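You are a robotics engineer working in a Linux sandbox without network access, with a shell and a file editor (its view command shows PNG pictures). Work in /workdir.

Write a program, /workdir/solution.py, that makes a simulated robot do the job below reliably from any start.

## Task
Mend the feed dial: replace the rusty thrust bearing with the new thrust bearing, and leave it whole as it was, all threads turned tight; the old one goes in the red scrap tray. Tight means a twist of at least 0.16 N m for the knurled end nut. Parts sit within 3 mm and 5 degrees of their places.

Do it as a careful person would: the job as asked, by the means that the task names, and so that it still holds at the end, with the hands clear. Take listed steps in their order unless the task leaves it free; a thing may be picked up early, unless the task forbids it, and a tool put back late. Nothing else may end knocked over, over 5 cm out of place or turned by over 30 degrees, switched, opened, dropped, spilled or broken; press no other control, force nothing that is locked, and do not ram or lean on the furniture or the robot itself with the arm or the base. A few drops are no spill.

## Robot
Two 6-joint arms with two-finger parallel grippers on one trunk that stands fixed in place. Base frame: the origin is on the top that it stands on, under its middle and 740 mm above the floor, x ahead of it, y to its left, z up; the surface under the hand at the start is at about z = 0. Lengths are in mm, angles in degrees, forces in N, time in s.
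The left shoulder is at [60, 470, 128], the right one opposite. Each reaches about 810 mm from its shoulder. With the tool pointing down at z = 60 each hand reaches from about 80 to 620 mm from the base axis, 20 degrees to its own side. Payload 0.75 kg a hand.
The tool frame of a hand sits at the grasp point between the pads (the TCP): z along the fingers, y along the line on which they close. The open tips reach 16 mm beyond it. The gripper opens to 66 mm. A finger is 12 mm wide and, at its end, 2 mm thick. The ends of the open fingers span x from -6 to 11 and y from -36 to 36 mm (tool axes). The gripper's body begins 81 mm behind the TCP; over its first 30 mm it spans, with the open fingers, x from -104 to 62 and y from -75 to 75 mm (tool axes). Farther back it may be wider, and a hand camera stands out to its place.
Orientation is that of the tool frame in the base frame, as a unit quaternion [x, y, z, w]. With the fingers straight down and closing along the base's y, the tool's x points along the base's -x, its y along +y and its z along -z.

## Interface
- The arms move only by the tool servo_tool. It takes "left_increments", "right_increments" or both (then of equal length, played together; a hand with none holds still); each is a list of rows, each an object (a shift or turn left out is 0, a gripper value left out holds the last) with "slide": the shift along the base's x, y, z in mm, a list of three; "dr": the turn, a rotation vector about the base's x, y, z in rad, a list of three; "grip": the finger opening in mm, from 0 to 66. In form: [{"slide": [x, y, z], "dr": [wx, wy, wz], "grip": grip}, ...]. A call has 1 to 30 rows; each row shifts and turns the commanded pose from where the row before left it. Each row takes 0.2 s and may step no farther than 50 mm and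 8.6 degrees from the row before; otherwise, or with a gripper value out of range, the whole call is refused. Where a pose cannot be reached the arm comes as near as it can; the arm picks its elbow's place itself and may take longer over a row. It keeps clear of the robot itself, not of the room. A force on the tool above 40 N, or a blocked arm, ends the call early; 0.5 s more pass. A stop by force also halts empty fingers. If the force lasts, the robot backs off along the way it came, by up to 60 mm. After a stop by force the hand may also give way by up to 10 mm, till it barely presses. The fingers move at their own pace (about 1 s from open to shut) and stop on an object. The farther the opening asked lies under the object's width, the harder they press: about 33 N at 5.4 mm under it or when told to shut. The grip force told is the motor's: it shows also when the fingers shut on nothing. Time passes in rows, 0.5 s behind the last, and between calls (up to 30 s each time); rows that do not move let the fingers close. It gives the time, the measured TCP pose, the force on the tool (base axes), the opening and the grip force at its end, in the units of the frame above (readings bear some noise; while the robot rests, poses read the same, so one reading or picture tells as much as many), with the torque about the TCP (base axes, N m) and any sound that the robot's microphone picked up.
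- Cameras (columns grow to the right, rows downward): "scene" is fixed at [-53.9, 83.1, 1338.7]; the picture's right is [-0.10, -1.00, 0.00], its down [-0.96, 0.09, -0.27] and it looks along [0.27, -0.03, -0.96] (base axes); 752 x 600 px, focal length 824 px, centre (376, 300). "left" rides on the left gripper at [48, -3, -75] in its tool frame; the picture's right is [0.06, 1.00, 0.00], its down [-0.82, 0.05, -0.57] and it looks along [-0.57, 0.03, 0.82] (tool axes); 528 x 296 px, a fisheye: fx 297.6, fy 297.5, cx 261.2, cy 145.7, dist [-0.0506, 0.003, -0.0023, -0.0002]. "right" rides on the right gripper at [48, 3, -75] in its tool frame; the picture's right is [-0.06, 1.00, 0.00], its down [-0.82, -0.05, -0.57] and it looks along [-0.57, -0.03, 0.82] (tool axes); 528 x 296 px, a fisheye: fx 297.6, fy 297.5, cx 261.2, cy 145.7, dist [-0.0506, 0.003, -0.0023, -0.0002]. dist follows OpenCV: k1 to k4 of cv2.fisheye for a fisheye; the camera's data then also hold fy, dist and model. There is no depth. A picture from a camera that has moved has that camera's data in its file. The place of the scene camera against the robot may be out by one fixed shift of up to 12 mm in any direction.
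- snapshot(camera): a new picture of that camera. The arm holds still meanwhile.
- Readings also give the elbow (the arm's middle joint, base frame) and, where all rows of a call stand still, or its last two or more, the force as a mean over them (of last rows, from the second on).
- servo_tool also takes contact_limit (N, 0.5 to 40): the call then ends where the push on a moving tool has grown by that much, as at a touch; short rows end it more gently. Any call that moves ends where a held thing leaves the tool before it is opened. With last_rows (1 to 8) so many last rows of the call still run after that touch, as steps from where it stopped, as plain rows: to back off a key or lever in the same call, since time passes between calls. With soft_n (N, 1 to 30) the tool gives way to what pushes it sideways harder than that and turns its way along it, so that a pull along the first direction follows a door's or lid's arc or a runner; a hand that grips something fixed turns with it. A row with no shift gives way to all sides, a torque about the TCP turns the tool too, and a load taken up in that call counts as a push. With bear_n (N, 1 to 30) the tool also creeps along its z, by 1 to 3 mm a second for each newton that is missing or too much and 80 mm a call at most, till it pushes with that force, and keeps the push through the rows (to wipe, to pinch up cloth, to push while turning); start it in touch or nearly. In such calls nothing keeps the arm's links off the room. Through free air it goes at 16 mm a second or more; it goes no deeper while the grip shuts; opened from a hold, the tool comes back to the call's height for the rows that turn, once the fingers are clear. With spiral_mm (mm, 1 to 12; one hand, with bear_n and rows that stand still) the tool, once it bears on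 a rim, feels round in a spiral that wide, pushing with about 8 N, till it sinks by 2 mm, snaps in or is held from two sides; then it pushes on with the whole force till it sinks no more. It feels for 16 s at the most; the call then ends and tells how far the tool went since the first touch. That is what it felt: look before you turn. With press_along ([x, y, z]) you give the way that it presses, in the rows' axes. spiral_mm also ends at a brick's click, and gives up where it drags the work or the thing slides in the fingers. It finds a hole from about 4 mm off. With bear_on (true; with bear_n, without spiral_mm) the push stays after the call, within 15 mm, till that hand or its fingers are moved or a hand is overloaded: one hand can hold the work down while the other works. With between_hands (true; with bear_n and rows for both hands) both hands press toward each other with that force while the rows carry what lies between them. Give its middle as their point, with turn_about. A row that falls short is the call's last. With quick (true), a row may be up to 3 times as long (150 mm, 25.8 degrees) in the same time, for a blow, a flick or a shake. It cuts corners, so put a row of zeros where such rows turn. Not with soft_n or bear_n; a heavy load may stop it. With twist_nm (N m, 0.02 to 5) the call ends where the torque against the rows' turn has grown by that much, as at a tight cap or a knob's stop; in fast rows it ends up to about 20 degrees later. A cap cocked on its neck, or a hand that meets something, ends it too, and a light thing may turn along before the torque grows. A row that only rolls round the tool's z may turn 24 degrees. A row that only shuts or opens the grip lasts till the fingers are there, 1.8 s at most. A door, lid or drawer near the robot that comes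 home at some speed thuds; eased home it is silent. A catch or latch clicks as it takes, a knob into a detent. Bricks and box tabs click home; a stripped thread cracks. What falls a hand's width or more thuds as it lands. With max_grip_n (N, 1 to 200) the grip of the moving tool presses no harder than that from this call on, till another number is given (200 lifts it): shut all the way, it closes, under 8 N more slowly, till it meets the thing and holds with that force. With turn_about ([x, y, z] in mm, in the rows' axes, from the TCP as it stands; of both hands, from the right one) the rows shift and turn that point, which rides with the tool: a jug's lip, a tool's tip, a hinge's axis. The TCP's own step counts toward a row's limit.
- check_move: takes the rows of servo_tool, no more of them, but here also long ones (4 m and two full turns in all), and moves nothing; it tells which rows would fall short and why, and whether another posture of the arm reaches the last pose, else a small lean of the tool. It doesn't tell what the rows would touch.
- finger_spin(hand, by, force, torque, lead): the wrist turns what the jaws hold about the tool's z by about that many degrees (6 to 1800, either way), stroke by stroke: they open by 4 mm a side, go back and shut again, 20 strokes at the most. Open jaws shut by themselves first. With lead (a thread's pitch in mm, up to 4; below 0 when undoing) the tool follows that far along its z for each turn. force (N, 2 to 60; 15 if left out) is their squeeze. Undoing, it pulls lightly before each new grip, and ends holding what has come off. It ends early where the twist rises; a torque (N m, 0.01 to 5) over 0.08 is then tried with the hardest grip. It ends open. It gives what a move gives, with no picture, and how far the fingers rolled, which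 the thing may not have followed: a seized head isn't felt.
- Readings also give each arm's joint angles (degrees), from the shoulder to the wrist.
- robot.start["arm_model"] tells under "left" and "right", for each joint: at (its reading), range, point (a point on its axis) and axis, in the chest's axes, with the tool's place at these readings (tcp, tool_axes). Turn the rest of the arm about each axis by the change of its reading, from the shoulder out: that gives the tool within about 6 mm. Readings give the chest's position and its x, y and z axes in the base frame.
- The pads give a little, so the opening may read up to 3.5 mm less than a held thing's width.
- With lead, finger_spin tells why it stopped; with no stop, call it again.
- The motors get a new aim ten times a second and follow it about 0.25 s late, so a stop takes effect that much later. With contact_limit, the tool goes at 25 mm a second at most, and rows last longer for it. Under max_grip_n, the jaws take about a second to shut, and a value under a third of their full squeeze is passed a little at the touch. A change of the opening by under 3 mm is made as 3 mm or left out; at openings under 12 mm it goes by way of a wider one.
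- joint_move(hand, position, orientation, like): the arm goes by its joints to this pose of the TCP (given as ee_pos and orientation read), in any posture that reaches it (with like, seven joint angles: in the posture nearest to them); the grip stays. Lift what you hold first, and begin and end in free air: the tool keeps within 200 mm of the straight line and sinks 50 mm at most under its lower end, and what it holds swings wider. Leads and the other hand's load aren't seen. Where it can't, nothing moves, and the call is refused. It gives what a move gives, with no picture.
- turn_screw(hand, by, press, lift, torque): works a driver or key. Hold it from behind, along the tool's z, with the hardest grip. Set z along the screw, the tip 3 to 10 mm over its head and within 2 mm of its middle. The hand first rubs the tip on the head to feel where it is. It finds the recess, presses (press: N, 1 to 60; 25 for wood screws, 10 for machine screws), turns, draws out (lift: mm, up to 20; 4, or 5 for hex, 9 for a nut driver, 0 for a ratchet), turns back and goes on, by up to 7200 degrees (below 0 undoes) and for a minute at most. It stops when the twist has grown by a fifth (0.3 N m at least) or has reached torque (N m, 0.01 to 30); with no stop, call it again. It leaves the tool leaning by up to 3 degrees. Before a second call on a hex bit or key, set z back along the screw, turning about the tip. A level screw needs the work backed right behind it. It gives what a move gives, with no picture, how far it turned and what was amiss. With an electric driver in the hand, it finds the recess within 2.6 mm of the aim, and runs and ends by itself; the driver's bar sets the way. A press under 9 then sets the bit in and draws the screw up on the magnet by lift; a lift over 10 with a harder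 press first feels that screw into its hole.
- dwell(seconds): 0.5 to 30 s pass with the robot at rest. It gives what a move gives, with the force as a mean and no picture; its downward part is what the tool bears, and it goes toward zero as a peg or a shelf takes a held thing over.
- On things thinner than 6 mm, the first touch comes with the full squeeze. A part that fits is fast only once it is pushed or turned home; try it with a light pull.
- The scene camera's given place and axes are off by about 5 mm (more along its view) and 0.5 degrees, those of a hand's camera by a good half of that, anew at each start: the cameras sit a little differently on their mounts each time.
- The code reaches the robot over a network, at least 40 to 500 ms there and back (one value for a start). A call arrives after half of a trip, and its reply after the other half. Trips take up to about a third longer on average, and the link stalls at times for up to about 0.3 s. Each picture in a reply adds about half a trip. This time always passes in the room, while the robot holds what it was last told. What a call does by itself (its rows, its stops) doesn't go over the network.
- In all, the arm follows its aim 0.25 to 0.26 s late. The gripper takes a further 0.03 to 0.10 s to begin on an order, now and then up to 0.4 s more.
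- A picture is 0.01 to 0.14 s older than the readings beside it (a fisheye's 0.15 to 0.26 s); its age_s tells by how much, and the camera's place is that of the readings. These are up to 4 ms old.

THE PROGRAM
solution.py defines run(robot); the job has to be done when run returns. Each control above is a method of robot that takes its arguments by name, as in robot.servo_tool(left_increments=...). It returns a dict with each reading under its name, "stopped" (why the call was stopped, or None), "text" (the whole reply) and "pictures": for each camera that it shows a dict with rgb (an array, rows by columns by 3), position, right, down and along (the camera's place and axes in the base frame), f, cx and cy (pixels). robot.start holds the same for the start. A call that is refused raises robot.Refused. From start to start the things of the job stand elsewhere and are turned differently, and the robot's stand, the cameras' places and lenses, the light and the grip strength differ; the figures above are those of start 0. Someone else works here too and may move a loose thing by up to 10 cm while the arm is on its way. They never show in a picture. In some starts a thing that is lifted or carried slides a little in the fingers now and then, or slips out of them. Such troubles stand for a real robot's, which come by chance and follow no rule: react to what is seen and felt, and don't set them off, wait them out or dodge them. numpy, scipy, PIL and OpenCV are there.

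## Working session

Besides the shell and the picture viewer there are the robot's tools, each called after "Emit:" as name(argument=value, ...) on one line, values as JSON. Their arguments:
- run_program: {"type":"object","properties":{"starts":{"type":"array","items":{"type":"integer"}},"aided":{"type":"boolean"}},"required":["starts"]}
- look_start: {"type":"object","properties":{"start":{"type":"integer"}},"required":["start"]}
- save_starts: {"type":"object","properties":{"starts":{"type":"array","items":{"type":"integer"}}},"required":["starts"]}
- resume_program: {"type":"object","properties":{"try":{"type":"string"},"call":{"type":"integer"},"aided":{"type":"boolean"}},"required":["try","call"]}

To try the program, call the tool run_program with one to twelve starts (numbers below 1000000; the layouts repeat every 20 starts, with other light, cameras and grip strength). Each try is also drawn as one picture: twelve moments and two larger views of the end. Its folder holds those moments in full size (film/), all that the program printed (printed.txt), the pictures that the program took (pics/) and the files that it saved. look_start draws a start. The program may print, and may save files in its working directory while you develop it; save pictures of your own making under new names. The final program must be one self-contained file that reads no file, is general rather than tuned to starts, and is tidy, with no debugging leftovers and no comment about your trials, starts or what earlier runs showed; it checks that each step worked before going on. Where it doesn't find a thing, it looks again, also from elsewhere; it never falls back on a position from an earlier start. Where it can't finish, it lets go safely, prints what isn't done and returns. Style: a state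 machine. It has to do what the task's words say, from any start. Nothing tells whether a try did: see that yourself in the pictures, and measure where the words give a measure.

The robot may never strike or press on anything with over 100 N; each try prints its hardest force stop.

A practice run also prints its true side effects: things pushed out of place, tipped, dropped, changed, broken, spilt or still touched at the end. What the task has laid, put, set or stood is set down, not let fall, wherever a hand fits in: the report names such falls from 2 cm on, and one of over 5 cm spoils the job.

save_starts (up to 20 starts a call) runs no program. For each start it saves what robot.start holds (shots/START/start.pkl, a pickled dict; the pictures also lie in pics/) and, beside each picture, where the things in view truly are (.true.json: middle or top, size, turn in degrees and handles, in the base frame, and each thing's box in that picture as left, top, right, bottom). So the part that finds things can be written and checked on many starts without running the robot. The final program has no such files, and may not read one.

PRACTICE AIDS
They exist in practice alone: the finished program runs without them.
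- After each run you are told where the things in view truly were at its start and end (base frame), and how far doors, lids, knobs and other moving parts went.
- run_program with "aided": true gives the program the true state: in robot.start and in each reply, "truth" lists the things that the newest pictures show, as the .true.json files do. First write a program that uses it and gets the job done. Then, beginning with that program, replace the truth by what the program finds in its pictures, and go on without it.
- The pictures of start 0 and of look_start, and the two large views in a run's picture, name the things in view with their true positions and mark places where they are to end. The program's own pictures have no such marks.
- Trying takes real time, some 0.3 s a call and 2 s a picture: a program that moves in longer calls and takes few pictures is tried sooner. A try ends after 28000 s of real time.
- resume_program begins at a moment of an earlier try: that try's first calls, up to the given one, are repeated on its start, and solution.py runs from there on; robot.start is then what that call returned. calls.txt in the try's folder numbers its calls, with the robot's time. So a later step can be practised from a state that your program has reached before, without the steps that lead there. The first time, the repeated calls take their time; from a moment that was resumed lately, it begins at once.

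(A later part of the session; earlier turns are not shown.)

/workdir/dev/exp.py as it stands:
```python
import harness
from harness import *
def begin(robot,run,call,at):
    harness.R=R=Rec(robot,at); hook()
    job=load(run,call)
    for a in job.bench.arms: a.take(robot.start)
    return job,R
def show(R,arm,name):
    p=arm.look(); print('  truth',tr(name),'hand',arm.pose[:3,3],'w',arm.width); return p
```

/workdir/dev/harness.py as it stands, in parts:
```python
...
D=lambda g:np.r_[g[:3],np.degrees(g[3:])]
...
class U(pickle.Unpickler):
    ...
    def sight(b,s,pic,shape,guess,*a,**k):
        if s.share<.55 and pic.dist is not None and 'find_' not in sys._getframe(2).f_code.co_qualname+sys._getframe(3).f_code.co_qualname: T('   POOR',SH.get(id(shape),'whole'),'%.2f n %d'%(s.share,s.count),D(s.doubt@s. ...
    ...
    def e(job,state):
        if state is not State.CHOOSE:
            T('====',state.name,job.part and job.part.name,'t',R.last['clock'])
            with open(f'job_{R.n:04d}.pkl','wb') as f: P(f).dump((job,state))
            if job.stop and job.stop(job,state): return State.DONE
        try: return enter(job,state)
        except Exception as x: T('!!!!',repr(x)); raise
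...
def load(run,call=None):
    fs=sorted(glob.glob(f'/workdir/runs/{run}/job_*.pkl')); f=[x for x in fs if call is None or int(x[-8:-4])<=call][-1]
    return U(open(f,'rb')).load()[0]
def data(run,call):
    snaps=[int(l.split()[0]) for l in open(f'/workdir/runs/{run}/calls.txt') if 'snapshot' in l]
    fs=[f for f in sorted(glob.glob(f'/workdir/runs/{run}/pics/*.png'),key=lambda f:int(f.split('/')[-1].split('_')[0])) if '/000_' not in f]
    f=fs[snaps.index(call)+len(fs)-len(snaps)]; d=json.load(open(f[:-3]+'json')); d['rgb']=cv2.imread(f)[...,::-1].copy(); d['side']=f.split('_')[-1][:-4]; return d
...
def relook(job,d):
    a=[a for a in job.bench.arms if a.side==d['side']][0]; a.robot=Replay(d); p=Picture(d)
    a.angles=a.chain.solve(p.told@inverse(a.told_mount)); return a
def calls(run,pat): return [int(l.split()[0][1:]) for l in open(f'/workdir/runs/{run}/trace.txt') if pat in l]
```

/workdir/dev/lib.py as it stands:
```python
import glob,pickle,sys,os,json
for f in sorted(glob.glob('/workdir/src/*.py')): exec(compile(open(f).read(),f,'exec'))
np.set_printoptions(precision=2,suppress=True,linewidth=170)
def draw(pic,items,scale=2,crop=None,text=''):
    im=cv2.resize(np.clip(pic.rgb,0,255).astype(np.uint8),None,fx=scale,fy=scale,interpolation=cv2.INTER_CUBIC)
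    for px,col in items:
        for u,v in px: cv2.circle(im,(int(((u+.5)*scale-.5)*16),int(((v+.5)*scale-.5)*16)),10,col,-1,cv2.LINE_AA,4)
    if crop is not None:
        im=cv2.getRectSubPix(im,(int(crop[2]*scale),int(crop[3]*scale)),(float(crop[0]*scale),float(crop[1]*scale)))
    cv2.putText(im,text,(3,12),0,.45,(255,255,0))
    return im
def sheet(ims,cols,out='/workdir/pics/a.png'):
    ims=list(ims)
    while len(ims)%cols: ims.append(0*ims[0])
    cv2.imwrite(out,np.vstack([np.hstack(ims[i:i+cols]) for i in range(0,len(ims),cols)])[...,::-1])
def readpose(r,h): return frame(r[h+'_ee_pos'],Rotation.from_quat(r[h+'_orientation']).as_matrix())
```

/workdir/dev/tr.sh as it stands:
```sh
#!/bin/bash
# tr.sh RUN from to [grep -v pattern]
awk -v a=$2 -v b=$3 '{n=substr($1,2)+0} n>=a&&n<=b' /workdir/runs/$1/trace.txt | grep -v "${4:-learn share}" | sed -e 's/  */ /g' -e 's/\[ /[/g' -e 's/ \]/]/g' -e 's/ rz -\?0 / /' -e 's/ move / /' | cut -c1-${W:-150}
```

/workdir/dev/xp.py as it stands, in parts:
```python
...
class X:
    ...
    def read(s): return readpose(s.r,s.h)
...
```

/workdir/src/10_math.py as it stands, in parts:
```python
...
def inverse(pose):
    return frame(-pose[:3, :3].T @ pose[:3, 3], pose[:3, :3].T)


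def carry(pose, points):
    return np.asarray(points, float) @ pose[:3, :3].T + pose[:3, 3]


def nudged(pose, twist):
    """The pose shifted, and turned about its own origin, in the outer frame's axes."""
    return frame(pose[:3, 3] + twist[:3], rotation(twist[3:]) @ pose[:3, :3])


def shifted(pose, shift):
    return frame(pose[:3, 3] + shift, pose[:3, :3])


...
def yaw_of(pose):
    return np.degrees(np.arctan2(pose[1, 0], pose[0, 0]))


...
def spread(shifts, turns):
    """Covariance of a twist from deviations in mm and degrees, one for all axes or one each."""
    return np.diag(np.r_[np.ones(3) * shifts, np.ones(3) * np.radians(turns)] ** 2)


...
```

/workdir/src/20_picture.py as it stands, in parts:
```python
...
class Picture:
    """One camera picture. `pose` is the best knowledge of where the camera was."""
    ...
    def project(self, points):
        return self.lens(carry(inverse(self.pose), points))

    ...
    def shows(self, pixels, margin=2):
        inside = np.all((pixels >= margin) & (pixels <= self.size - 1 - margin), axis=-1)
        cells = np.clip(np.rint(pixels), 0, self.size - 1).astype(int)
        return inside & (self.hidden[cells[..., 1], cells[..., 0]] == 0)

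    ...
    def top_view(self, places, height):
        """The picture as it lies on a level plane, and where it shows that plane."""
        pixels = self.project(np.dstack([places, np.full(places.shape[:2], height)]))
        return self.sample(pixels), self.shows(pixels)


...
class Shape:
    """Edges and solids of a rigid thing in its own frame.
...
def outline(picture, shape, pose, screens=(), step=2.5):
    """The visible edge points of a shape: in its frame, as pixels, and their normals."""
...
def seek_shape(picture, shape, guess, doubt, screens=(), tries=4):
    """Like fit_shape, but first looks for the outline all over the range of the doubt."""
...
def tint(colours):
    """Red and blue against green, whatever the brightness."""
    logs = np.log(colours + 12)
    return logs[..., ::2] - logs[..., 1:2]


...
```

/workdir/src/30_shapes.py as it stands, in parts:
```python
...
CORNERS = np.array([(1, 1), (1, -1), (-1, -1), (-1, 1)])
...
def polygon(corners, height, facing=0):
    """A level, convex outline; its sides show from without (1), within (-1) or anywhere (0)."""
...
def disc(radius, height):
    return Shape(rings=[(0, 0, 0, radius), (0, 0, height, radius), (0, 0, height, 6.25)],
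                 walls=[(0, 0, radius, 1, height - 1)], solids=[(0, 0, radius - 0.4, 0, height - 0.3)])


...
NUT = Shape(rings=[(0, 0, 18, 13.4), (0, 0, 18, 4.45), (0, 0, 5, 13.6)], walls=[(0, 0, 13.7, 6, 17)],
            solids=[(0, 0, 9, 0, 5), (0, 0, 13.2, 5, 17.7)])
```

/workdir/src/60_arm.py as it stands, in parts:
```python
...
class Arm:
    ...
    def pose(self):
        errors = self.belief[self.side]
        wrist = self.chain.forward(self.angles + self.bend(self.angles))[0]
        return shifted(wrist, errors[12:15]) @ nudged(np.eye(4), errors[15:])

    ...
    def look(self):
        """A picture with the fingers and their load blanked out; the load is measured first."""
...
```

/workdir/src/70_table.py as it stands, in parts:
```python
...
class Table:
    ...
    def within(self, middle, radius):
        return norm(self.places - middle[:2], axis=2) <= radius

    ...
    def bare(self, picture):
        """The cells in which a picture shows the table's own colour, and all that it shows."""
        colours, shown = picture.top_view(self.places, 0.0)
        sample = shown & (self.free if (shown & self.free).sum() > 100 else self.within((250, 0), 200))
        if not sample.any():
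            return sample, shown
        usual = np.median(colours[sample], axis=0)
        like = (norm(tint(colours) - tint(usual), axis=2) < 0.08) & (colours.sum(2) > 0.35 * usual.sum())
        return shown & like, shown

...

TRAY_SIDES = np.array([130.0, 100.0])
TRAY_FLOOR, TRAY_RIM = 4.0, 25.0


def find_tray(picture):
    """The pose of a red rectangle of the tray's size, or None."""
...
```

```bash
cd /workdir; cat solution.py | head -5; ls src dev; python - <<'EOF'
import json,glob
for s in (18,17,0,3):
    f=glob.glob(f'/workdir/shots/{s}/pics/*scene.true.json')[0]
    d=json.load(open(f))
    L=d if isinstance(d,list) else [v for v in d.values() if isinstance(v,list)][0]
    print(s,[t for t in L if 'tray' in t['name']])
EOF
```

```text
import sys; sys.path.insert(0,'/workdir/dev')
from exp import *
def run(robot):
    job,R=begin(robot,'015_start17',401,399)
    arm=job.worker; print(arm.load.name,(arm.pose@arm.load.in_hand)[:3,3],arm.push,R.last['clock'])
dev:
__pycache__
an1.py
ba.py
ba2.py
cal.pkl
cal1.py
cal2.py
dial0.py
exp.py
f1.py
f2.py
fing.py
fr1.py
fr2.py
fr3.py
g.pkl
g2.pkl
geo0.py
harness.py
kin.py
kit.py
lib.py
mont.py
plot.py
sum.py
t1.py
t2.py
t3.py
t4.py
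t5.py
t6.py
t7.py
tr.sh
vote.py
xp.py
zoom.py

src:
00_head.py
10_math.py
20_picture.py
30_shapes.py
40_parts.py
50_chain.py
55_belief.py
60_arm.py
70_table.py
75_bench.py
80_job.py
18 [{'name': 'red scrap tray', 'top': [269.0, 125.0, 4.0], 'size': [116.0, 86.0], 'yaw': 40.0}, {'name': 'red scrap tray', 'centre': [269.0, 125.0, 13.0], 'size': [130.0, 100.0, 25.0], 'yaw': -140.0, 'tilt': 0, 'foot_top_z': [0.0, 25.0], 'box': [309, 295, 370, 369]}]
17 [{'name': 'red scrap tray', 'top': [442.0, 112.0, 4.0], 'size': [116.0, 86.0], 'yaw': 68.0}]
0 [{'name': 'red scrap tray', 'top': [402.0, 232.0, 4.0], 'size': [116.0, 86.0], 'yaw': 7.0}, {'name': 'red scrap tray', 'centre': [402.0, 232.0, 13.0], 'size': [130.0, 100.0, 25.0], 'yaw': -173.0, 'tilt': 0, 'foot_top_z': [0.0, 25.0], 'box': [213, 213, 265, 294]}]
3 [{'name': 'red scrap tray', 'top': [341.0, 164.0, 4.0], 'size': [116.0, 86.0], 'yaw': 71.0}, {'name': 'red scrap tray', 'centre': [341.0, 164.0, 13.0], 'size': [130.0, 100.0, 25.0], 'yaw': -109.0, 'tilt': 0, 'foot_top_z': [0.0, 25.0], 'box': [168, 299, 285, 387]}]
```

```bash
cd /workdir; python - <<'EOF'
import re
def sub(f,a,b,n=1):
    s=open(f).read(); assert s.count(a)>=1,(f,a); open(f,'w').write(s.replace(a,b) if n==0 else s.replace(a,b,n))
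sub('src/70_table.py','''        """The cells in which a picture shows the table's own colour, and all that it shows."""
        colours, shown = picture.top_view(self.places, 0.0)
        sample = shown & (self.free if (shown & self.free).sum() > 100 else self.within((250, 0), 200))
        if not sample.any():
            return sample, shown
        usual = np.median(colours[sample], axis=0)
        like''','''        """The cells in which a picture shows the table's green, and all that it shows."""
        colours, shown = picture.top_view(self.places, 0.0)
        redness = tint(colours)[..., 0]
        green = shown & (redness < -0.08) & (colours.sum(2) > 120)
        if green.sum() < 100:
            return np.zeros_like(shown), shown
        usual = np.median(colours[green & (redness < np.percentile(redness[green], 10) + 0.07)], axis=0)
        like''')
sub('src/70_table.py','''TRAY_SIDES = np.array([130.0, 100.0])
TRAY_FLOOR, TRAY_RIM = 4.0, 25.0


''','')
sub('src/30_shapes.py','''            solids=[(0, 0, 9, 0, 5), (0, 0, 13.2, 5, 17.7)])''','''            solids=[(0, 0, 9, 0, 5), (0, 0, 13.2, 5, 17.7)])
TRAY_SIDES = np.array([130.0, 100.0])
TRAY_FLOOR, TRAY_RIM = 4.0, 25.0
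TRAY = Shape(lines=polygon(CORNERS * (TRAY_SIDES / 2 - 0.5), TRAY_RIM - 0.5))''')
EOF
cat > dev/t8.py <<'EOF'
from harness import *
def truth(s):
    d=json.load(open(glob.glob(f'/workdir/shots/{s}/pics/*scene.true.json')[0]))
    L=d if isinstance(d,list) else [v for v in d.values() if isinstance(v,list)][0]
    return [(t['top'],t['yaw']) for t in L if 'tray' in t['name'] and 'top' in t]
ims=[]
for run in ('015_start18','015_start17','015_start0','014_start4'):
    c=calls(run,'==== SCRAP')[0]; job=load(run,c); b=job.bench
    snaps=[int(l.split()[0]) for l in open(f'/workdir/runs/{run}/calls.txt') if 'snapshot' in l]
    s=[s for s in snaps if s>c][0]; a=relook(job,data(run,s)); p=a.look()
    for off in ((0,0),(12,-10),(40,20),(70,0)):
        g=b.belief.sight(p,TRAY,shifted(b.tray,(*off,0)),spread((8,8,.2),(.2,.2,4)))
        print(run,off,g.pose[:2,3],'%.1f'%yaw_of(g.pose),'%.2f'%g.share,g.count,truth(int(run.split('start')[1])),b.belief['dial'])
        if off==(0,0): ims.append(draw(p,[(outline(p,TRAY,g.pose)[1],(0,255,255))],1.4))
sheet(ims,2)
for run in sorted(glob.glob('/workdir/runs/015_start*')):
    o=[]
    for f in sorted(glob.glob(run+'/pics/*.png'))[::4]:
        d=json.load(open(f[:-3]+'json')); d['rgb']=cv2.imread(f)[...,::-1].copy(); p=Picture(d); t=Table()
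        m,sh=t.bare(p); c=p.top_view(t.places,0.)[0]
        o.append('%.2f'%np.median(tint(c[m])[:,0]) if m.any() else '--')
    print(run[-7:],' '.join(o))
EOF
cd dev; python t8.py
```

```text
015_start18 (0, 0) [267.24 123.76] 39.6 0.80 158 [([269.0, 125.0, 4.0], 40.0)] [368.42 -30.4   -0.  ]
015_start18 (12, -10) [270.97 123.18] 39.7 0.78 170 [([269.0, 125.0, 4.0], 40.0)] [368.42 -30.4   -0.  ]
015_start18 (40, 20) [286.94 135.75] 39.1 0.23 158 [([269.0, 125.0, 4.0], 40.0)] [368.42 -30.4   -0.  ]
015_start18 (70, 0) [331.89 124.51] 35.8 0.03 223 [([269.0, 125.0, 4.0], 40.0)] [368.42 -30.4   -0.  ]
015_start17 (0, 0) [443.66 106.36] 68.5 0.94 150 [([442.0, 112.0, 4.0], 68.0)] [ 368.11 -131.59   -0.  ]
015_start17 (12, -10) [444.25 105.89] 68.5 0.94 150 [([442.0, 112.0, 4.0], 68.0)] [ 368.11 -131.59   -0.  ]
015_start17 (40, 20) [464.77 137.15] 70.3 0.05 187 [([442.0, 112.0, 4.0], 68.0)] [ 368.11 -131.59   -0.  ]
015_start17 (70, 0) [508.01 111.45] 64.7 0.50 92 [([442.0, 112.0, 4.0], 68.0)] [ 368.11 -131.59   -0.  ]
015_start0 (0, 0) [401.64 237.95] 7.0 0.96 112 [([402.0, 232.0, 4.0], 7.0)] [370.18 -25.06   0.  ]
015_start0 (12, -10) [402.97 234.94] 7.0 0.95 117 [([402.0, 232.0, 4.0], 7.0)] [370.18 -25.06   0.  ]
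015_start0 (40, 20) [444.45 246.15] 7.9 0.05 103 [([402.0, 232.0, 4.0], 7.0)] [370.18 -25.06   0.  ]
015_start0 (70, 0) [472.38 245.31] 4.9 0.06 106 [([402.0, 232.0, 4.0], 7.0)] [370.18 -25.06   0.  ]
014_start4 (0, 0) [336.93 101.77] 79.1 0.87 157 [([341.0, 100.0, 4.0], 80.0)] [311.95 -78.54  -0.01]
014_start4 (12, -10) [337.24  98.97] 79.2 0.88 156 [([341.0, 100.0, 4.0], 80.0)] [311.95 -78.54  -0.01]
014_start4 (40, 20) [351.48 124.05] 79.6 0.09 195 [([341.0, 100.0, 4.0], 80.0)] [311.95 -78.54  -0.01]
014_start4 (70, 0) [418.38  99.63] 82.7 0.23 82 [([341.0, 100.0, 4.0], 80.0)] [311.95 -78.54  -0.01]
_start0 -0.16 -0.19 -0.19 -0.19 -0.19 -0.19 -0.19 -0.19 -0.19 -0.16 -0.16 -0.19 -0.19 -0.20 -0.19 -0.20 -0.20 -0.19 -0.19 -0.19 -0.20 -0.19 -0.19
start10 -0.14 -0.13 -0.14 -0.14 -0.14 -0.14 -0.14
start15 -0.14 -0.14 -0.14 -0.14 -0.14 -0.14 -0.14 -0.14 -0.14
start17 -0.18 -0.15 -0.15 -0.15 -0.15 -0.15 -0.15 -0.15 -0.18 -0.17 -0.15 -0.15 -0.15 -0.15 -0.15 -0.15 -0.15 -0.15 -0.15 -0.15 -0.15
start18 -0.14 -0.14 -0.14 -0.14 -0.14 -0.12 -0.22 -0.22 -0.22 -0.23 -0.22 -0.22 -0.14 -0.14 -0.14 -0.22 -0.23 -0.23 -0.22 -0.23 -0.23 -0.22 -0.22 -0.23 -0.23
_start9 -0.17 -0.17 -0.18 -0.17 -0.17 -0.17 -0.17
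```

```bash
cd /workdir; cat > dev/t9.py <<'EOF'
from harness import *
res={}
for run in ('015_start18','015_start17','015_start0','014_start4'):
    snaps=[int(l.split()[0]) for l in open(f'/workdir/runs/{run}/calls.txt') if 'snapshot' in l]
    for c in calls(run,'==== PUT_ON'):
        job=load(run,c); s=[s for s in snaps if s>c][2:3]
        if not s: continue
        d=data(run,s[0])
        if d['side']!=job.arm.side: continue
        a=relook(job,d); part=a.load; a.load=None; p=a.look(); tool=a.pose; axes=np.kron(np.eye(2),tool[:3,:3])
        g0=part.in_hand; out=[]
        for k,tw in enumerate(([0,0,0,0,0,0],[1.5,0,0,0,0,0],[0,0,2,0,0,0],[0,0,0,0,.07,0],[3,0,2,0,-.1,0])):
            g=nudged(g0,np.array(tw,float)); o=''
            for doubt in (spread((0.6,0.4,0.3),(0.2,0.2,2)),spread((3,.5,3),(1,6,3))):
                f=seek_shape(p,part.shape,tool@g,axes@doubt@axes.T); e=D(gap(inverse(tool)@f.pose,g0))
                o+=' %.2f[%4.1f %4.1f %4.1f]'%(f.share,e[0],e[2],e[4])
            out.append(o)
        res.setdefault(part.name,[]).append(' |'.join(out))
for k,v in res.items(): print(k); print('\n'.join(v))
EOF
cd dev; python t9.py
```

```text
new bearing
 0.57[-0.2 -0.3 -0.0] 0.65[ 0.8 -1.8  2.1] | 0.60[ 0.1 -0.5  0.0] 0.66[ 0.8 -1.8  2.1] | 0.42[-1.4  1.7 -0.0] 0.65[ 0.8 -1.8  2.1] | 0.40[-0.3 -0.2  4.0] 0.65[ 0.8 -1.8  2.1] | 0.24[ 1.5  1.9 -5.7] 0.65[ 0.7 -1.7  0.6]
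 0.46[-2.0 -0.3  0.0] 0.59[-1.2 -1.9  2.0] | 0.22[ 0.2 -0.1  0.0] 0.58[-1.2 -1.9  2.1] | 0.28[-1.3  1.8  0.0] 0.58[-1.3 -1.9  2.0] | 0.44[-1.4 -0.1  4.0] 0.58[-1.2 -1.9  2.1] | 0.08[ 2.1  1.9 -5.7] 0.58[-1.3 -1.9  2.0]
 0.64[ 0.3 -0.0 -0.0] 0.65[ 0.4 -0.2  0.6] | 0.61[ 0.4 -0.2  0.0] 0.65[ 0.9 -0.8  1.6] | 0.44[-0.7  1.7 -0.0] 0.65[ 1.5 -1.9  2.4] | 0.50[-0.2  0.2  4.0] 0.66[ 0.5 -0.3  0.9] | 0.23[ 1.1  1.9 -5.7] 0.64[ 0.4 -0.2  0.4]
 0.65[-0.1 -0.3 -0.1] 0.66[ 0.0 -0.6 -0.6] | 0.66[-0.0 -0.4 -0.1] 0.66[-0.1 -0.5 -0.2] | 0.50[-1.1  1.6 -0.0] 0.65[-0.1 -0.5 -0.3] | 0.53[ 0.1 -0.4  4.0] 0.65[-0.0 -0.6 -0.4] | 0.19[ 1.6  2.0 -5.7] 0.66[-0.1 -0.4 -0.3]
 0.60[-0.2 -0.2 -0.0] 0.74[ 0.9 -1.8  2.3] | 0.61[-0.1 -0.3  0.0] 0.74[ 0.9 -1.9  2.3] | 0.48[-1.2  1.6 -0.0] 0.74[ 0.9 -1.8  2.3] | 0.42[-0.2 -0.2  4.0] 0.74[ 0.9 -1.8  2.3] | 0.21[ 1.8  1.9 -5.7] 0.74[ 0.9 -1.8  2.3]
drum
 0.66[ 0.1 -0.5 -0.1] 0.69[ 0.8 -1.2  1.0] | 0.66[ 0.2 -0.6 -0.0] 0.70[ 0.8 -1.2  1.0] | 0.59[-0.3  0.1 -0.4] 0.69[ 0.8 -1.1  1.0] | 0.44[ 1.1 -0.8  3.9] 0.70[ 0.8 -1.2  1.0] | 0.30[ 0.7  2.0 -5.7] 0.70[ 0.8 -1.2  0.9]
 0.64[ 0.2 -0.7 -0.0] 0.67[ 0.6 -1.2  0.6] | 0.66[ 0.3 -0.8  0.0] 0.67[ 0.6 -1.2  0.7] | 0.46[-1.0  0.8 -0.2] 0.67[ 0.6 -1.2  0.6] | 0.37[ 0.8  0.0  3.9] 0.67[ 0.6 -1.2  0.7] | 0.19[ 1.0  2.0 -5.7] 0.67[ 0.6 -1.2  0.6]
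 0.67[ 0.0 -0.0  0.1] 0.65[ 0.2 -0.2  1.0] | 0.66[ 0.1 -0.1  0.1] 0.65[ 0.2 -0.2  1.0] | 0.65[-0.4  0.7 -0.1] 0.66[ 0.1 -0.1  0.9] | 0.47[ 0.4 -0.3  3.9] 0.65[ 0.2 -0.2  1.0] | 0.20[ 1.0  2.0 -5.7] 0.67[ 0.1 -0.1  0.8]
 0.65[ 0.3 -0.2  0.0] 0.72[ 0.8 -0.8  1.9] | 0.67[ 0.4 -0.3  0.1] 0.72[ 0.8 -0.9  1.9] | 0.63[-0.7  0.8 -0.3] 0.72[ 0.8 -0.8  1.9] | 0.57[ 0.9 -0.6  3.9] 0.70[ 0.7 -0.8  1.9] | 0.25[ 0.8  2.0 -5.7] 0.72[ 0.7 -0.8  1.9]
 0.68[ 0.0 -0.1  0.1] 0.66[ 0.2 -0.3  0.4] | 0.67[ 0.1 -0.2  0.1] 0.66[ 0.2 -0.3  0.4] | 0.61[-0.5  0.5 -0.2] 0.67[ 0.2 -0.3  0.4] | 0.51[ 0.5 -0.4  3.9] 0.67[ 0.2 -0.3  0.5] | 0.25[ 1.4  2.0 -5.7] 0.66[ 0.2 -0.3  0.4]
lock ring
 0.67[-0.1  0.1  0.0] 0.69[-0.0  0.2  1.3] | 0.67[ 0.0  0.0  0.1] 0.68[-0.1  0.2  0.2] | 0.58[-0.7  1.4 -0.0] 0.70[ 0.0  0.1  2.7] | 0.69[ 0.2 -0.1  4.0] 0.72[ 0.1  0.0  2.5] | 0.28[ 0.8  1.9 -5.7] 0.68[-0.1  0.2  0.2]
 0.75[-0.9 -0.1  0.1] 0.74[-0.8 -0.2  0.6] | 0.74[-0.8 -0.2  0.1] 0.74[-0.8 -0.2  0.6] | 0.60[-1.5  1.2 -0.0] 0.75[-0.8 -0.2  0.6] | 0.63[-0.6 -0.3  4.0] 0.74[-0.8 -0.2  0.7] | 0.16[ 0.8  1.9 -5.7] 0.74[-0.8 -0.2  0.5]
 0.71[-0.0  0.0  0.0] 0.71[ 0.2 -0.3  0.7] | 0.71[ 0.1 -0.1  0.1] 0.71[ 0.2 -0.3  0.7] | 0.63[-0.7  1.3 -0.0] 0.71[ 0.2 -0.2  0.7] | 0.66[ 0.3 -0.2  4.0] 0.71[ 0.1 -0.1  1.0] | 0.27[ 1.1  1.9 -5.7] 0.72[ 0.2 -0.3  0.6]
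 0.71[-0.0  0.0  0.0] 0.71[ 0.2 -0.3  0.7] | 0.71[ 0.1 -0.1  0.1] 0.71[ 0.2 -0.3  0.7] | 0.63[-0.7  1.3 -0.0] 0.71[ 0.2 -0.2  0.7] | 0.66[ 0.3 -0.2  4.0] 0.71[ 0.1 -0.1  1.0] | 0.27[ 1.1  1.9 -5.7] 0.72[ 0.2 -0.3  0.6]
 0.71[-0.4 -0.1  0.1] 0.71[-0.2 -0.4  1.5] | 0.72[-0.3 -0.2  0.1] 0.72[-0.1 -0.4  1.3] | 0.56[-1.3  1.3 -0.0] 0.71[-0.2 -0.3  1.5] | 0.63[-0.0 -0.3  3.9] 0.71[-0.2 -0.4  1.8] | 0.25[ 0.9  1.8 -5.7] 0.72[-0.2 -0.4  1.1]
crank
 0.83[ 0.3  0.0 -0.1] 0.83[ 0.2  0.2 -0.3] | 0.83[ 0.4 -0.0 -0.0] 0.83[ 0.2  0.2 -0.3] | 0.83[-0.1  0.9 -0.3] 0.83[ 0.2  0.2 -0.3] | 0.45[ 0.4 -0.2  3.9] 0.83[ 0.2  0.2 -0.3] | 0.28[ 1.1  1.6 -5.8] 0.84[ 0.2  0.2 -0.3]
 0.77[-0.7 -0.2 -0.2] 0.78[-1.1  0.4 -0.9] | 0.75[-0.5 -0.4 -0.1] 0.78[-1.1  0.4 -0.9] | 0.58[-1.4  1.3 -0.1] 0.78[-1.1  0.4 -0.9] | 0.36[ 0.2 -0.0  4.0] 0.79[-1.1  0.4 -0.9] | 0.22[ 1.7  2.0 -5.7] 0.78[-1.1  0.4 -0.9]
 0.84[-0.0  0.1 -0.0] 0.84[-0.1  0.1 -0.1] | 0.83[ 0.0  0.0  0.0] 0.84[-0.1  0.1 -0.1] | 0.79[-0.5  0.8 -0.2] 0.84[-0.1  0.2 -0.1] | 0.53[ 0.5  0.4  4.0] 0.84[-0.1  0.1 -0.1] | 0.23[ 1.2  1.7 -5.8] 0.84[-0.1  0.1 -0.1]
 0.87[-0.5  0.1 -0.1] 0.86[-0.8  0.5 -0.9] | 0.86[-0.3 -0.1 -0.1] 0.85[-0.8  0.5 -0.9] | 0.76[-0.9  1.0 -0.1] 0.86[-0.8  0.5 -0.9] | 0.41[ 0.3  0.1  4.0] 0.86[-0.7  0.5 -0.9] | 0.21[ 2.7  1.9 -5.8] 0.86[-0.8  0.5 -0.9]
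end nut
 0.78[ 0.5 -0.1 -0.0] 0.79[ 0.7 -0.5  0.1] | 0.79[ 0.6 -0.2  0.0] 0.79[ 0.7 -0.5  0.1] | 0.54[-0.1  1.9  0.0] 0.79[ 0.7 -0.4  0.1] | 0.59[ 1.1 -0.0  4.0] 0.80[ 0.7 -0.5  0.2] | 0.22[ 2.2  2.0 -5.7] 0.79[ 0.7 -0.4 -0.1]
 0.76[-0.7 -0.2  0.0] 0.77[-0.4 -0.7  0.5] | 0.76[-0.6 -0.4  0.1] 0.77[-0.4 -0.7  0.6] | 0.43[-1.5  1.7  0.1] 0.77[-0.4 -0.6  0.5] | 0.66[-0.1 -0.2  4.0] 0.77[-0.4 -0.7  0.7] | 0.23[ 1.3  1.9 -5.7] 0.77[-0.4 -0.7  0.5]
 0.78[-0.1 -0.2 -0.0] 0.77[ 0.0 -0.5  0.1] | 0.78[-0.1 -0.3  0.0] 0.77[ 0.0 -0.5  0.1] | 0.46[-0.8  1.8  0.0] 0.75[ 0.0 -0.5  0.0] | 0.64[ 0.5 -0.1  4.0] 0.74[ 0.1 -0.6  0.1] | 0.25[ 1.6  1.9 -5.7] 0.75[-0.0 -0.5 -0.2]
 0.83[ 0.6  0.1  0.0] 0.86[ 0.9 -0.2  0.9] | 0.85[ 0.7 -0.1  0.0] 0.86[ 0.9 -0.2  0.9] | 0.59[-0.2  1.7 -0.0] 0.85[ 0.9 -0.1  0.9] | 0.63[ 1.2  0.0  4.0] 0.86[ 1.0 -0.2  1.0] | 0.24[ 2.5  2.0 -5.7] 0.85[ 0.9 -0.1  0.8]
```

```bash
cd /workdir; cat > dev/t10.py <<'EOF'
from harness import *
ims=[]
for run in ('015_start18','015_start17','015_start0','014_start4'):
    snaps=[int(l.split()[0]) for l in open(f'/workdir/runs/{run}/calls.txt') if 'snapshot' in l]
    for c in calls(run,'==== PUT_ON')[:1]:
        job=load(run,c); s=[s for s in snaps if s>c][2]
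        a=relook(job,data(run,s)); part=a.load; a.load=None; p=a.look(); tool=a.pose; axes=np.kron(np.eye(2),tool[:3,:3])
        f=seek_shape(p,part.shape,tool@part.in_hand,axes@spread((0.8,0.4,0.1),(0.1,0.1,2))@axes.T)
        m=p.project(carry(f.pose,(0,0,6)))
        print(a.width)
        ims+=[draw(p,[],3.6,(*m,130,130)),draw(p,[(outline(p,part.shape,f.pose)[1],(255,0,255))],3.6,(*m,130,130))]
sheet(ims,4)
EOF
cd dev; python t10.py
```

```text
32.5
32.4
33.2
32.5
```

View /workdir/pics/a.png

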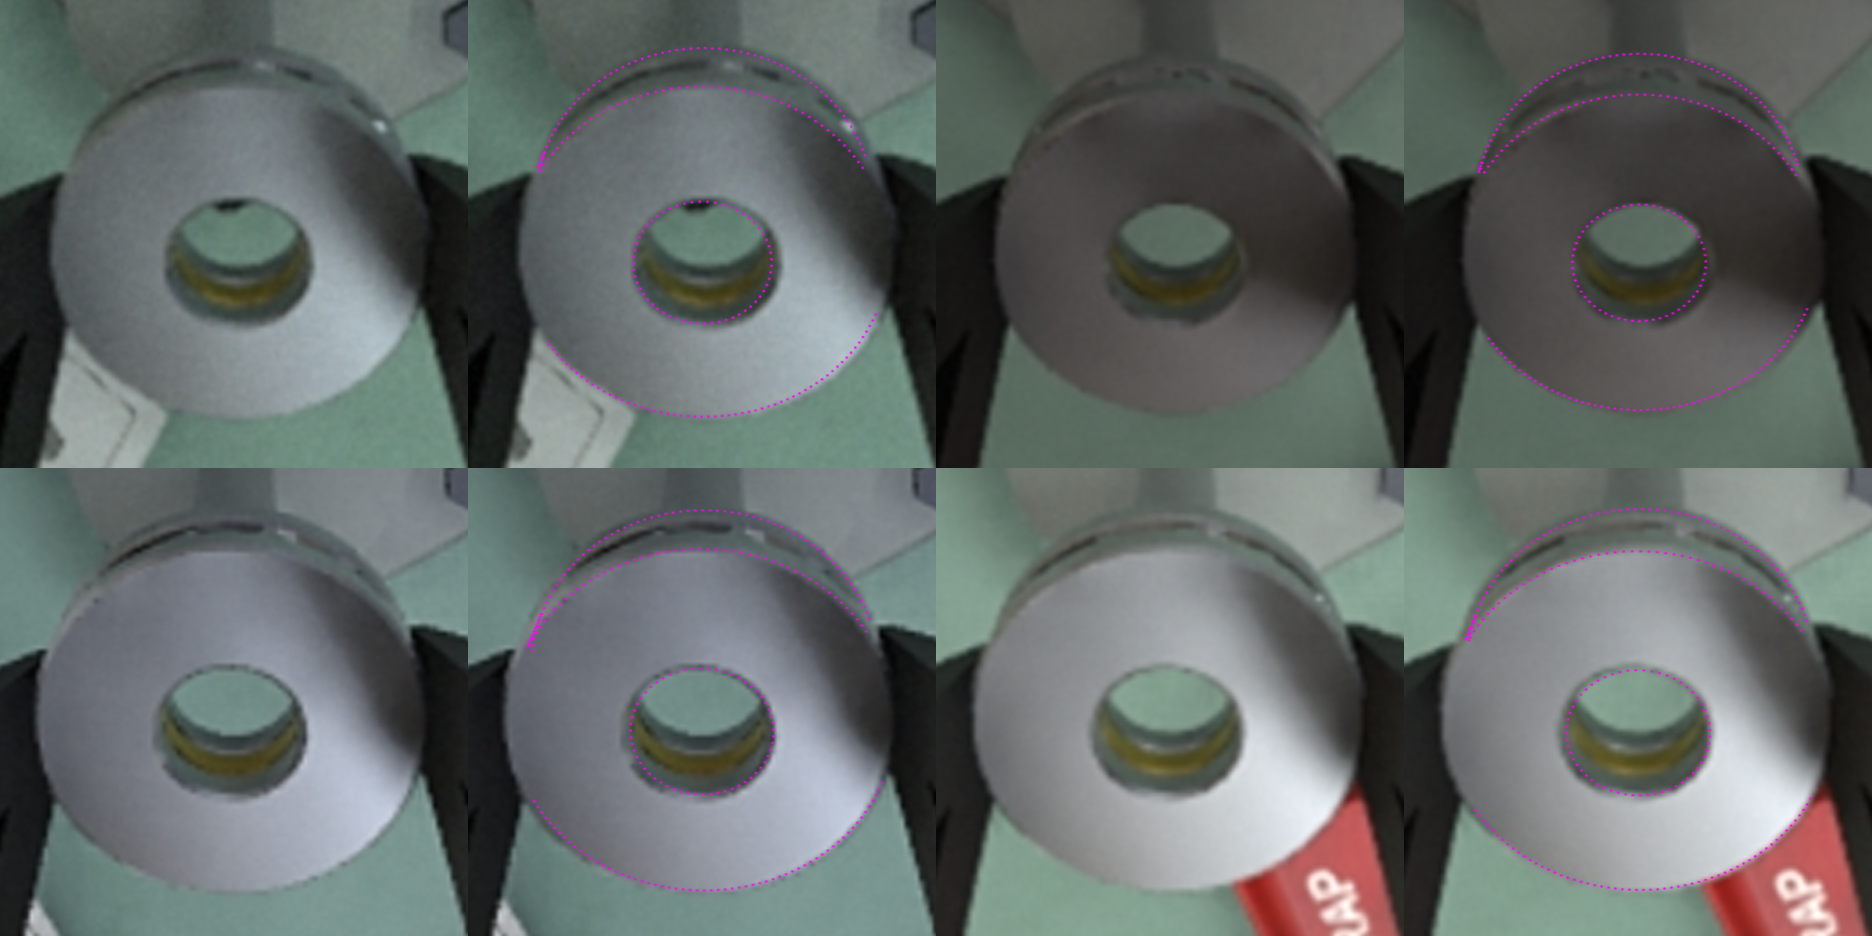

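```bash
cd /workdir; cat > dev/t11.py <<'EOF'
from harness import *
cases={}
for run in ('015_start18','015_start17','015_start0','014_start4'):
    snaps=[int(l.split()[0]) for l in open(f'/workdir/runs/{run}/calls.txt') if 'snapshot' in l]
    for c in calls(run,'==== PUT_ON'):
        job=load(run,c); s=[s for s in snaps if s>c][2]
        d=data(run,s)
        if d['side']!=job.arm.side: continue
        a=relook(job,d); part=a.load; a.load=None; p=a.look(); cases.setdefault(part.name,[]).append((p,a.pose,part))
for name,R,H in (('new bearing',16.95,12),('drum',27.75,22),('lock ring',18.6,12)):
  for dr in (-.2,0,.2):
    for bore in (6.25,6.5,6.7,6.9):
        sh=disc(R+dr,H); sh.rings[2]=(0,0,H,bore); o=[]
        for p,tool,part in cases[name]:
            axes=np.kron(np.eye(2),tool[:3,:3]); r=[]
            for doubt in (spread((0.8,0.4,0.3),(0.2,0.2,2)),spread((3,.5,3),(1,6,3))):
                f=seek_shape(p,sh,tool@part.in_hand,axes@doubt@axes.T); e=D(gap(inverse(tool)@f.pose,part.in_hand)); r+=[f.share,e[0],e[2],e[4]]
            o.append(r)
        print(name,R+dr,bore,np.mean(o,0),'max gain %.2f'%max(x[4]-x[0] for x in o))
EOF
cd dev; python t11.py
```

```text
new bearing 16.75 6.25 [ 0.55 -0.38 -0.33 -0.04  0.68  0.83 -2.5   1.66] max gain 0.18
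new bearing 16.75 6.5 [ 0.56 -0.56 -0.3  -0.05  0.72  0.75 -2.33  1.43] max gain 0.24
new bearing 16.75 6.7 [ 0.59 -0.39 -0.4  -0.08  0.72  0.69 -2.17  1.21] max gain 0.23
new bearing 16.75 6.9 [ 0.52 -0.45 -0.26 -0.05  0.63 -0.42 -0.97 -2.19] max gain 0.16
new bearing 16.95 6.25 [ 0.59 -0.45 -0.23 -0.02  0.66  0.19 -1.29  1.29] max gain 0.13
new bearing 16.95 6.5 [ 0.62 -0.54 -0.23 -0.01  0.7   0.36 -1.56  1.77] max gain 0.17
new bearing 16.95 6.7 [ 0.62 -0.59 -0.16 -0.03  0.74  0.25 -1.31  1.36] max gain 0.19
new bearing 16.95 6.9 [ 0.59 -0.55 -0.15 -0.02  0.66  0.1  -1.1   1.23] max gain 0.13
new bearing 17.15 6.25 [ 0.59 -0.52 -0.04  0.01  0.65 -0.08 -0.69  1.72] max gain 0.09
new bearing 17.15 6.5 [ 0.64 -0.49 -0.1   0.02  0.71 -0.06 -0.75  2.04] max gain 0.11
new bearing 17.15 6.7 [ 0.65 -0.53 -0.07  0.03  0.73 -0.16 -0.52  1.62] max gain 0.19
new bearing 17.15 6.9 [ 0.62 -0.62  0.07  0.03  0.7  -0.19 -0.42  1.53] max gain 0.13
drum 27.55 6.25 [ 0.66  0.38 -0.76 -0.05  0.69  0.82 -1.29  1.  ] max gain 0.08
drum 27.55 6.5 [ 0.61  0.2  -0.62 -0.01  0.71  0.83 -1.29  1.32] max gain 0.17
drum 27.55 6.7 [ 0.58  0.19 -0.59 -0.04  0.68  0.85 -1.33  1.22] max gain 0.17
drum 27.55 6.9 [ 0.54  0.46 -0.82 -0.05  0.67  0.89 -1.39  1.18] max gain 0.18
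drum 27.75 6.25 [ 0.66  0.15 -0.33  0.02  0.68  0.52 -0.75  0.98] max gain 0.07
drum 27.75 6.5 [ 0.63 -0.02 -0.2   0.05  0.71  0.53 -0.75  1.34] max gain 0.15
drum 27.75 6.7 [ 0.6  -0.02 -0.19  0.05  0.68  0.54 -0.77  1.27] max gain 0.16
drum 27.75 6.9 [ 0.56  0.13 -0.31  0.02  0.68  0.59 -0.84  1.27] max gain 0.19
drum 27.95 6.25 [ 0.65 -0.06  0.09  0.09  0.68  0.22 -0.2   1.06] max gain 0.06
drum 27.95 6.5 [ 0.65 -0.08  0.08  0.14  0.71  0.22 -0.21  1.4 ] max gain 0.12
drum 27.95 6.7 [ 0.62 -0.29  0.27  0.16  0.69  0.24 -0.23  1.32] max gain 0.15
drum 27.95 6.9 [ 0.57 -0.06  0.05  0.11  0.68  0.28 -0.29  1.29] max gain 0.15
lock ring 18.400000000000002 6.25 [ 0.67 -0.18 -0.27  0.01  0.72  0.35 -1.06  1.21] max gain 0.06
lock ring 18.400000000000002 6.5 [ 0.64 -0.08 -0.33 -0.03  0.71  0.3  -0.92  0.83] max gain 0.11
lock ring 18.400000000000002 6.7 [ 0.64 -0.02 -0.29 -0.06  0.71  0.11 -0.62 -0.3 ] max gain 0.11
lock ring 18.400000000000002 6.9 [ 0.61 -0.03 -0.28 -0.05  0.65  0.12 -0.64 -0.51] max gain 0.06
lock ring 18.6 6.25 [ 0.71 -0.29 -0.    0.04  0.71 -0.11 -0.19  0.97] max gain 0.02
lock ring 18.6 6.5 [ 0.68 -0.24 -0.03  0.01  0.72 -0.11 -0.15  1.12] max gain 0.08
lock ring 18.6 6.7 [ 0.69 -0.19  0.03 -0.01  0.72 -0.28  0.15  0.1 ] max gain 0.07
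lock ring 18.6 6.9 [ 0.64 -0.18  0.04 -0.01  0.68 -0.29  0.18 -0.39] max gain 0.04
lock ring 18.8 6.25 [ 0.69 -0.45  0.29  0.07  0.7  -0.6   0.73  0.49] max gain 0.03
lock ring 18.8 6.5 [ 0.67 -0.44  0.27  0.06  0.73 -0.49  0.59  1.54] max gain 0.11
lock ring 18.8 6.7 [ 0.66 -0.34  0.33  0.03  0.72 -0.59  0.8   0.93] max gain 0.13
lock ring 18.8 6.9 [ 0.63 -0.3   0.33  0.03  0.71 -0.74  1.04 -0.06] max gain 0.10
```

```bash
cd /workdir; W=210 dev/tr.sh 015_start0 11 14; W=210 dev/tr.sh 015_start0 460 464;  W=210 dev/tr.sh 015_start18 342 346; W=170 dev/tr.sh 015_start17 560 640 'learn share\|settle\|grip take' | tail -32
```

```text
#11 POOR CRANK 0.46 n 121 [-0.08 -0.52 -0.14 -0.04 0.01 1.38]
#11 on dial crank False z 116.1 yaw -20.1 ([370.0, -36.0, 143.0], -90.0, 0)
#12 note None ['right hand out of reach, approached as far as the arm can: row 20 (row 20: the arm is stretched; short by 5.0 mm and 4.0 degrees)']
#12 r travel 20 [117.5 -50.4 -11.2] rz 135 -> [407.8 -73.1 212.] yaw 132 lean 4.1 F [-6.3, -7.7, -2.4] tw -0.02 w 66.0 
#12 !!!! Setback('the right arm was stopped on its way')
#12 ==== RECOVER None t 26.8
#12 ==== SURVEY None t 26.8
#13 r travel 15 [-180.7 -365.9 111.3] rz -92 -> [231.4 -431.6 325.3] yaw 40 lean 1.0 F [5.5, 1.7, 5.3] tw 0.03 w 66.0 
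#14 r travel 1 [-0.3 1.7 -5.4] -> [228.9 -430.7 320.5] yaw 40 lean 0.1 F [4.7, 2.0, 7.7] tw 0.05 w 66.0 
#460 r pick_up 3 [2.8 2.1 42.4] -> [377. -166. 45.1] yaw 160 lean 0.7 F [-0.4, 0.1, -9.2] tw -0.06 w 37.2 
#460 ==== PUT_ON lock ring t 610.4
#461 note None ['right hand out of reach, approached as far as the arm can: row 20 (row 20: the arm is stretched; short by 9.0 mm and 5.0 degrees)']
#461 r travel 20 [-50.4 159. 148.7] rz -102 -> [334.8 -13.4 203.] yaw 65 lean 4.3 F [-4.2, -8.6, -3.7] tw -0.10 w 37.2 
#461 !!!! Setback('the right arm was stopped on its way')
#461 ==== RECOVER lock ring t 615.0
#462 r creep 5 [0.1 -0.6 -15.2] -> [334.5 -14.1 174.2] yaw 65 lean 5.0 F [15.3, 27.4, 6.5] tw 0.02 w 37.2 
#462 ==== PUT_ON lock ring t 616.6
#463 r travel 4 [-7.3 4.3 30.6] rz -5 -> [328. -10.9 204.3] yaw 60 lean 1.1 F [2.9, 3.2, -4.1] tw 0.01 w 37.2 
#464 r travel 1 [-0.6 1.2 0.7] -> [328.7 -7.1 206.5] yaw 59 lean 0.8 F [14.8, 26.5, 8.0] tw 0.03 w 37.2 
#342 l pick_up 3 [2.1 -2.4 44.1] -> [389.4 85.1 44.] yaw 75 lean 0.6 F [3.0, -2.8, -7.0] tw -0.03 w 32.5 
#342 ==== PARK new bearing t 536.6
#343 note None ['left hand out of reach, approached as far as the arm can: row 26 (row 26: the arm is stretched; short by 5.0 mm and 4.0 degrees)']
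#343 l travel 28 [-155.9 -110.4 149.4] rz -160 -> [254.1 -14.9 208.] yaw -67 lean 4.8 F [-1.8, 5.2, 0.4] tw -0.02 w 32.5 
#343 !!!! Setback('the left arm was stopped on its way')
#343 ==== RECOVER new bearing t 542.9
#344 l creep 5 [0.1 0.7 -15.3] -> [254.2 -15.3 178.9] yaw -67 lean 5.5 F [11.3, -27.5, 6.4] tw 0.04 w 32.2 
#344 ==== PARK new bearing t 544.5
#345 l travel 5 [-22.2 -7.4 25.8] rz -18 -> [232.1 -22.7 206.1] yaw -85 lean 0.7 F [6.9, -20.5, 4.6] tw 0.01 w 32.2 
#346 l travel 7 [-0.2 1.6 -138.3] -> [230.9 -17.6 84.2] yaw -85 lean 0.6 F [0.3, -0.3, 3.7] tw 0.01 w 32.2 
#569 ==== TIGHTEN None t 713.8
#571 r roll take_nut 7 [0. 0. 0.] rz 153 -> [368.4 -132.8 161.5] yaw -163 lean 0.5 F [-8.4, -7.4, -2.2] tw -0.00 w 34.3 
#572 on dial end nut True z 142.2 yaw -150.1 ([370.0, -130.0, 151.0], 0.0, 0)
#578 r roll tighten 20 [-0. 0.1 -1.] rz -299 -> [368.6 -131.4 164.9] yaw -102 lean 0.6 F [8.1, 7.4, -0.4] tw -0.05 w 26.2 {'twist_nm': 0.22}
#580 r roll take_nut 13 [0. 0. 0.] rz 299 -> [365.9 -131.2 163.5] yaw -163 lean 0.3 F [4.4, 4.4, -2.0] tw -0.00 w 35.2 
#581 on dial end nut True z 141.2 yaw -0.0 ([370.0, -130.0, 150.0], 61.0, 0)
#586 r roll tighten 20 [-0. 0.1 -1.] rz -299 -> [368.5 -130.7 164.5] yaw -102 lean 0.3 F [-4.2, -5.9, 0.3] tw -0.07 w 26.2 {'twist_nm': 0.22}
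#588 r roll take_nut 13 [0. 0. 0.] rz 300 -> [370.2 -130.1 164.4] yaw -163 lean 0.3 F [-3.0, -1.7, 0.9] tw -0.01 w 35.2 
#589 on dial end nut True z 140.3 yaw -0.0 ([370.0, -130.0, 149.0], 122.0, 0)
#594 r roll tighten 20 [-0. 0.1 -1.] rz -299 -> [368.6 -131.2 160.4] yaw -102 lean 0.3 F [1.2, 2.9, 6.7] tw -0.07 w 26.2 {'twist_nm': 0.22}
#596 r roll take_nut 13 [0. 0. 0.] rz 300 -> [368.3 -131.3 158.6] yaw -163 lean 0.1 F [2.5, 3.2, 4.4] tw -0.02 w 35.2 
#597 on dial end nut True z 139.4 yaw -0.0 ([370.0, -130.0, 148.0], -177.0, 0)
#600 r roll tighten 20 [-0. 0.1 -1.] rz -299 -> [368.3 -132. 161.] yaw -102 lean 0.5 F [-5.0, -4.4, 1.1] tw -0.07 w 26.2 {'twist_nm': 0.22}
#602 r roll take_nut 13 [0. 0. 0.] rz 299 -> [369.1 -131.3 160.5] yaw -163 lean 0.3 F [-6.9, -5.4, -2.5] tw -0.00 w 35.2 
#603 on dial end nut True z 138.5 yaw -0.0 ([370.0, -130.0, 147.0], -117.0, 0)
#606 r roll tighten 20 [-0. 0.1 -1.] rz -299 -> [368.4 -132.3 160.5] yaw -102 lean 0.6 F [8.4, 10.8, 2.6] tw -0.08 w 26.2 {'twist_nm': 0.22}
#608 r roll take_nut 13 [0. 0. 0.] rz 299 -> [367.8 -132.5 160.6] yaw -163 lean 0.4 F [8.0, 8.0, 1.6] tw -0.01 w 35.2 
#609 on dial end nut True z 137.7 yaw -0.0 ([370.0, -130.0, 146.0], -57.0, 0)
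#611 r roll tighten 20 [-0. 0.1 -1.] rz -299 -> [368.4 -132.4 159.8] yaw -102 lean 0.6 F [6.1, 6.0, 1.5] tw -0.03 w 26.2 {'twist_nm': 0.22}
#613 r roll take_nut 13 [0. 0. 0.] rz 299 -> [367.2 -132.2 158.6] yaw -163 lean 0.4 F [5.2, 5.1, 0.4] tw -0.02 w 35.2 
#614 on dial end nut True z 136.8 yaw -0.0 ([370.0, -130.0, 145.0], 2.0, 0)
#622 r roll tighten 20 [-0. 0.1 -1.] rz -299 -> [368.6 -131.5 158.7] yaw -102 lean 0.5 F [7.5, 8.8, 0.3] tw -0.07 w 26.2 {'twist_nm': 0.22}
#624 r roll take_nut 13 [0. 0. 0.] rz 299 -> [366.9 -131.5 156.4] yaw -163 lean 0.2 F [7.3, 7.6, -2.0] tw 0.02 w 35.2 
#625 on dial end nut True z 136.1 yaw -0.0 ([370.0, -130.0, 144.0], 63.0, 0)
#632 note stopped in row 6 (right hand): the torque grew by the amount asked; the commanded pose is now the measured one ['stopped in row 6 (right hand): the torque grew 
#632 r roll tighten 20 [0. 0.1 -1.] rz -299 -> [370.1 -133.9 159.1] yaw 128 lean 0.2 F [1.7, 0.0, -0.4] tw 0.19 w 26.5 {'twist_nm': 0.22}
#633 r grip tighten 1 [0 0 0] -> [369.4 -132.8 159.2] yaw 130 lean 0.1 F [2.4, 3.0, 2.5] tw 0.02 w 35.2 
#634 r creep 4 [-0.2 -0.2 21.5] -> [369. -132.9 170.4] yaw 130 lean 0.5 F [-0.2, -0.6, -6.5] tw 0.03 w 35.2 
#635 r creep 4 [0.3 -0. 13.8] -> [368.9 -133.1 183.5] yaw 130 lean 0.6 F [1.7, 2.7, -5.9] tw -0.00 w 35.2 
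#635 ==== INSPECT None t 820.2
#636 r travel 14 [-138.7 -294. 135.8] rz -89 -> [231.3 -428.9 332.2] yaw 40 lean 2.4 F [0.1, 0.0, -6.9] tw 0.01 w 35.2 
#637 r travel 1 [-0.7 -0.5 -14.2] -> [230.2 -430.7 322.6] yaw 40 lean 0.4 F [5.8, 1.6, 7.8] tw 0.02 w 35.2 
```

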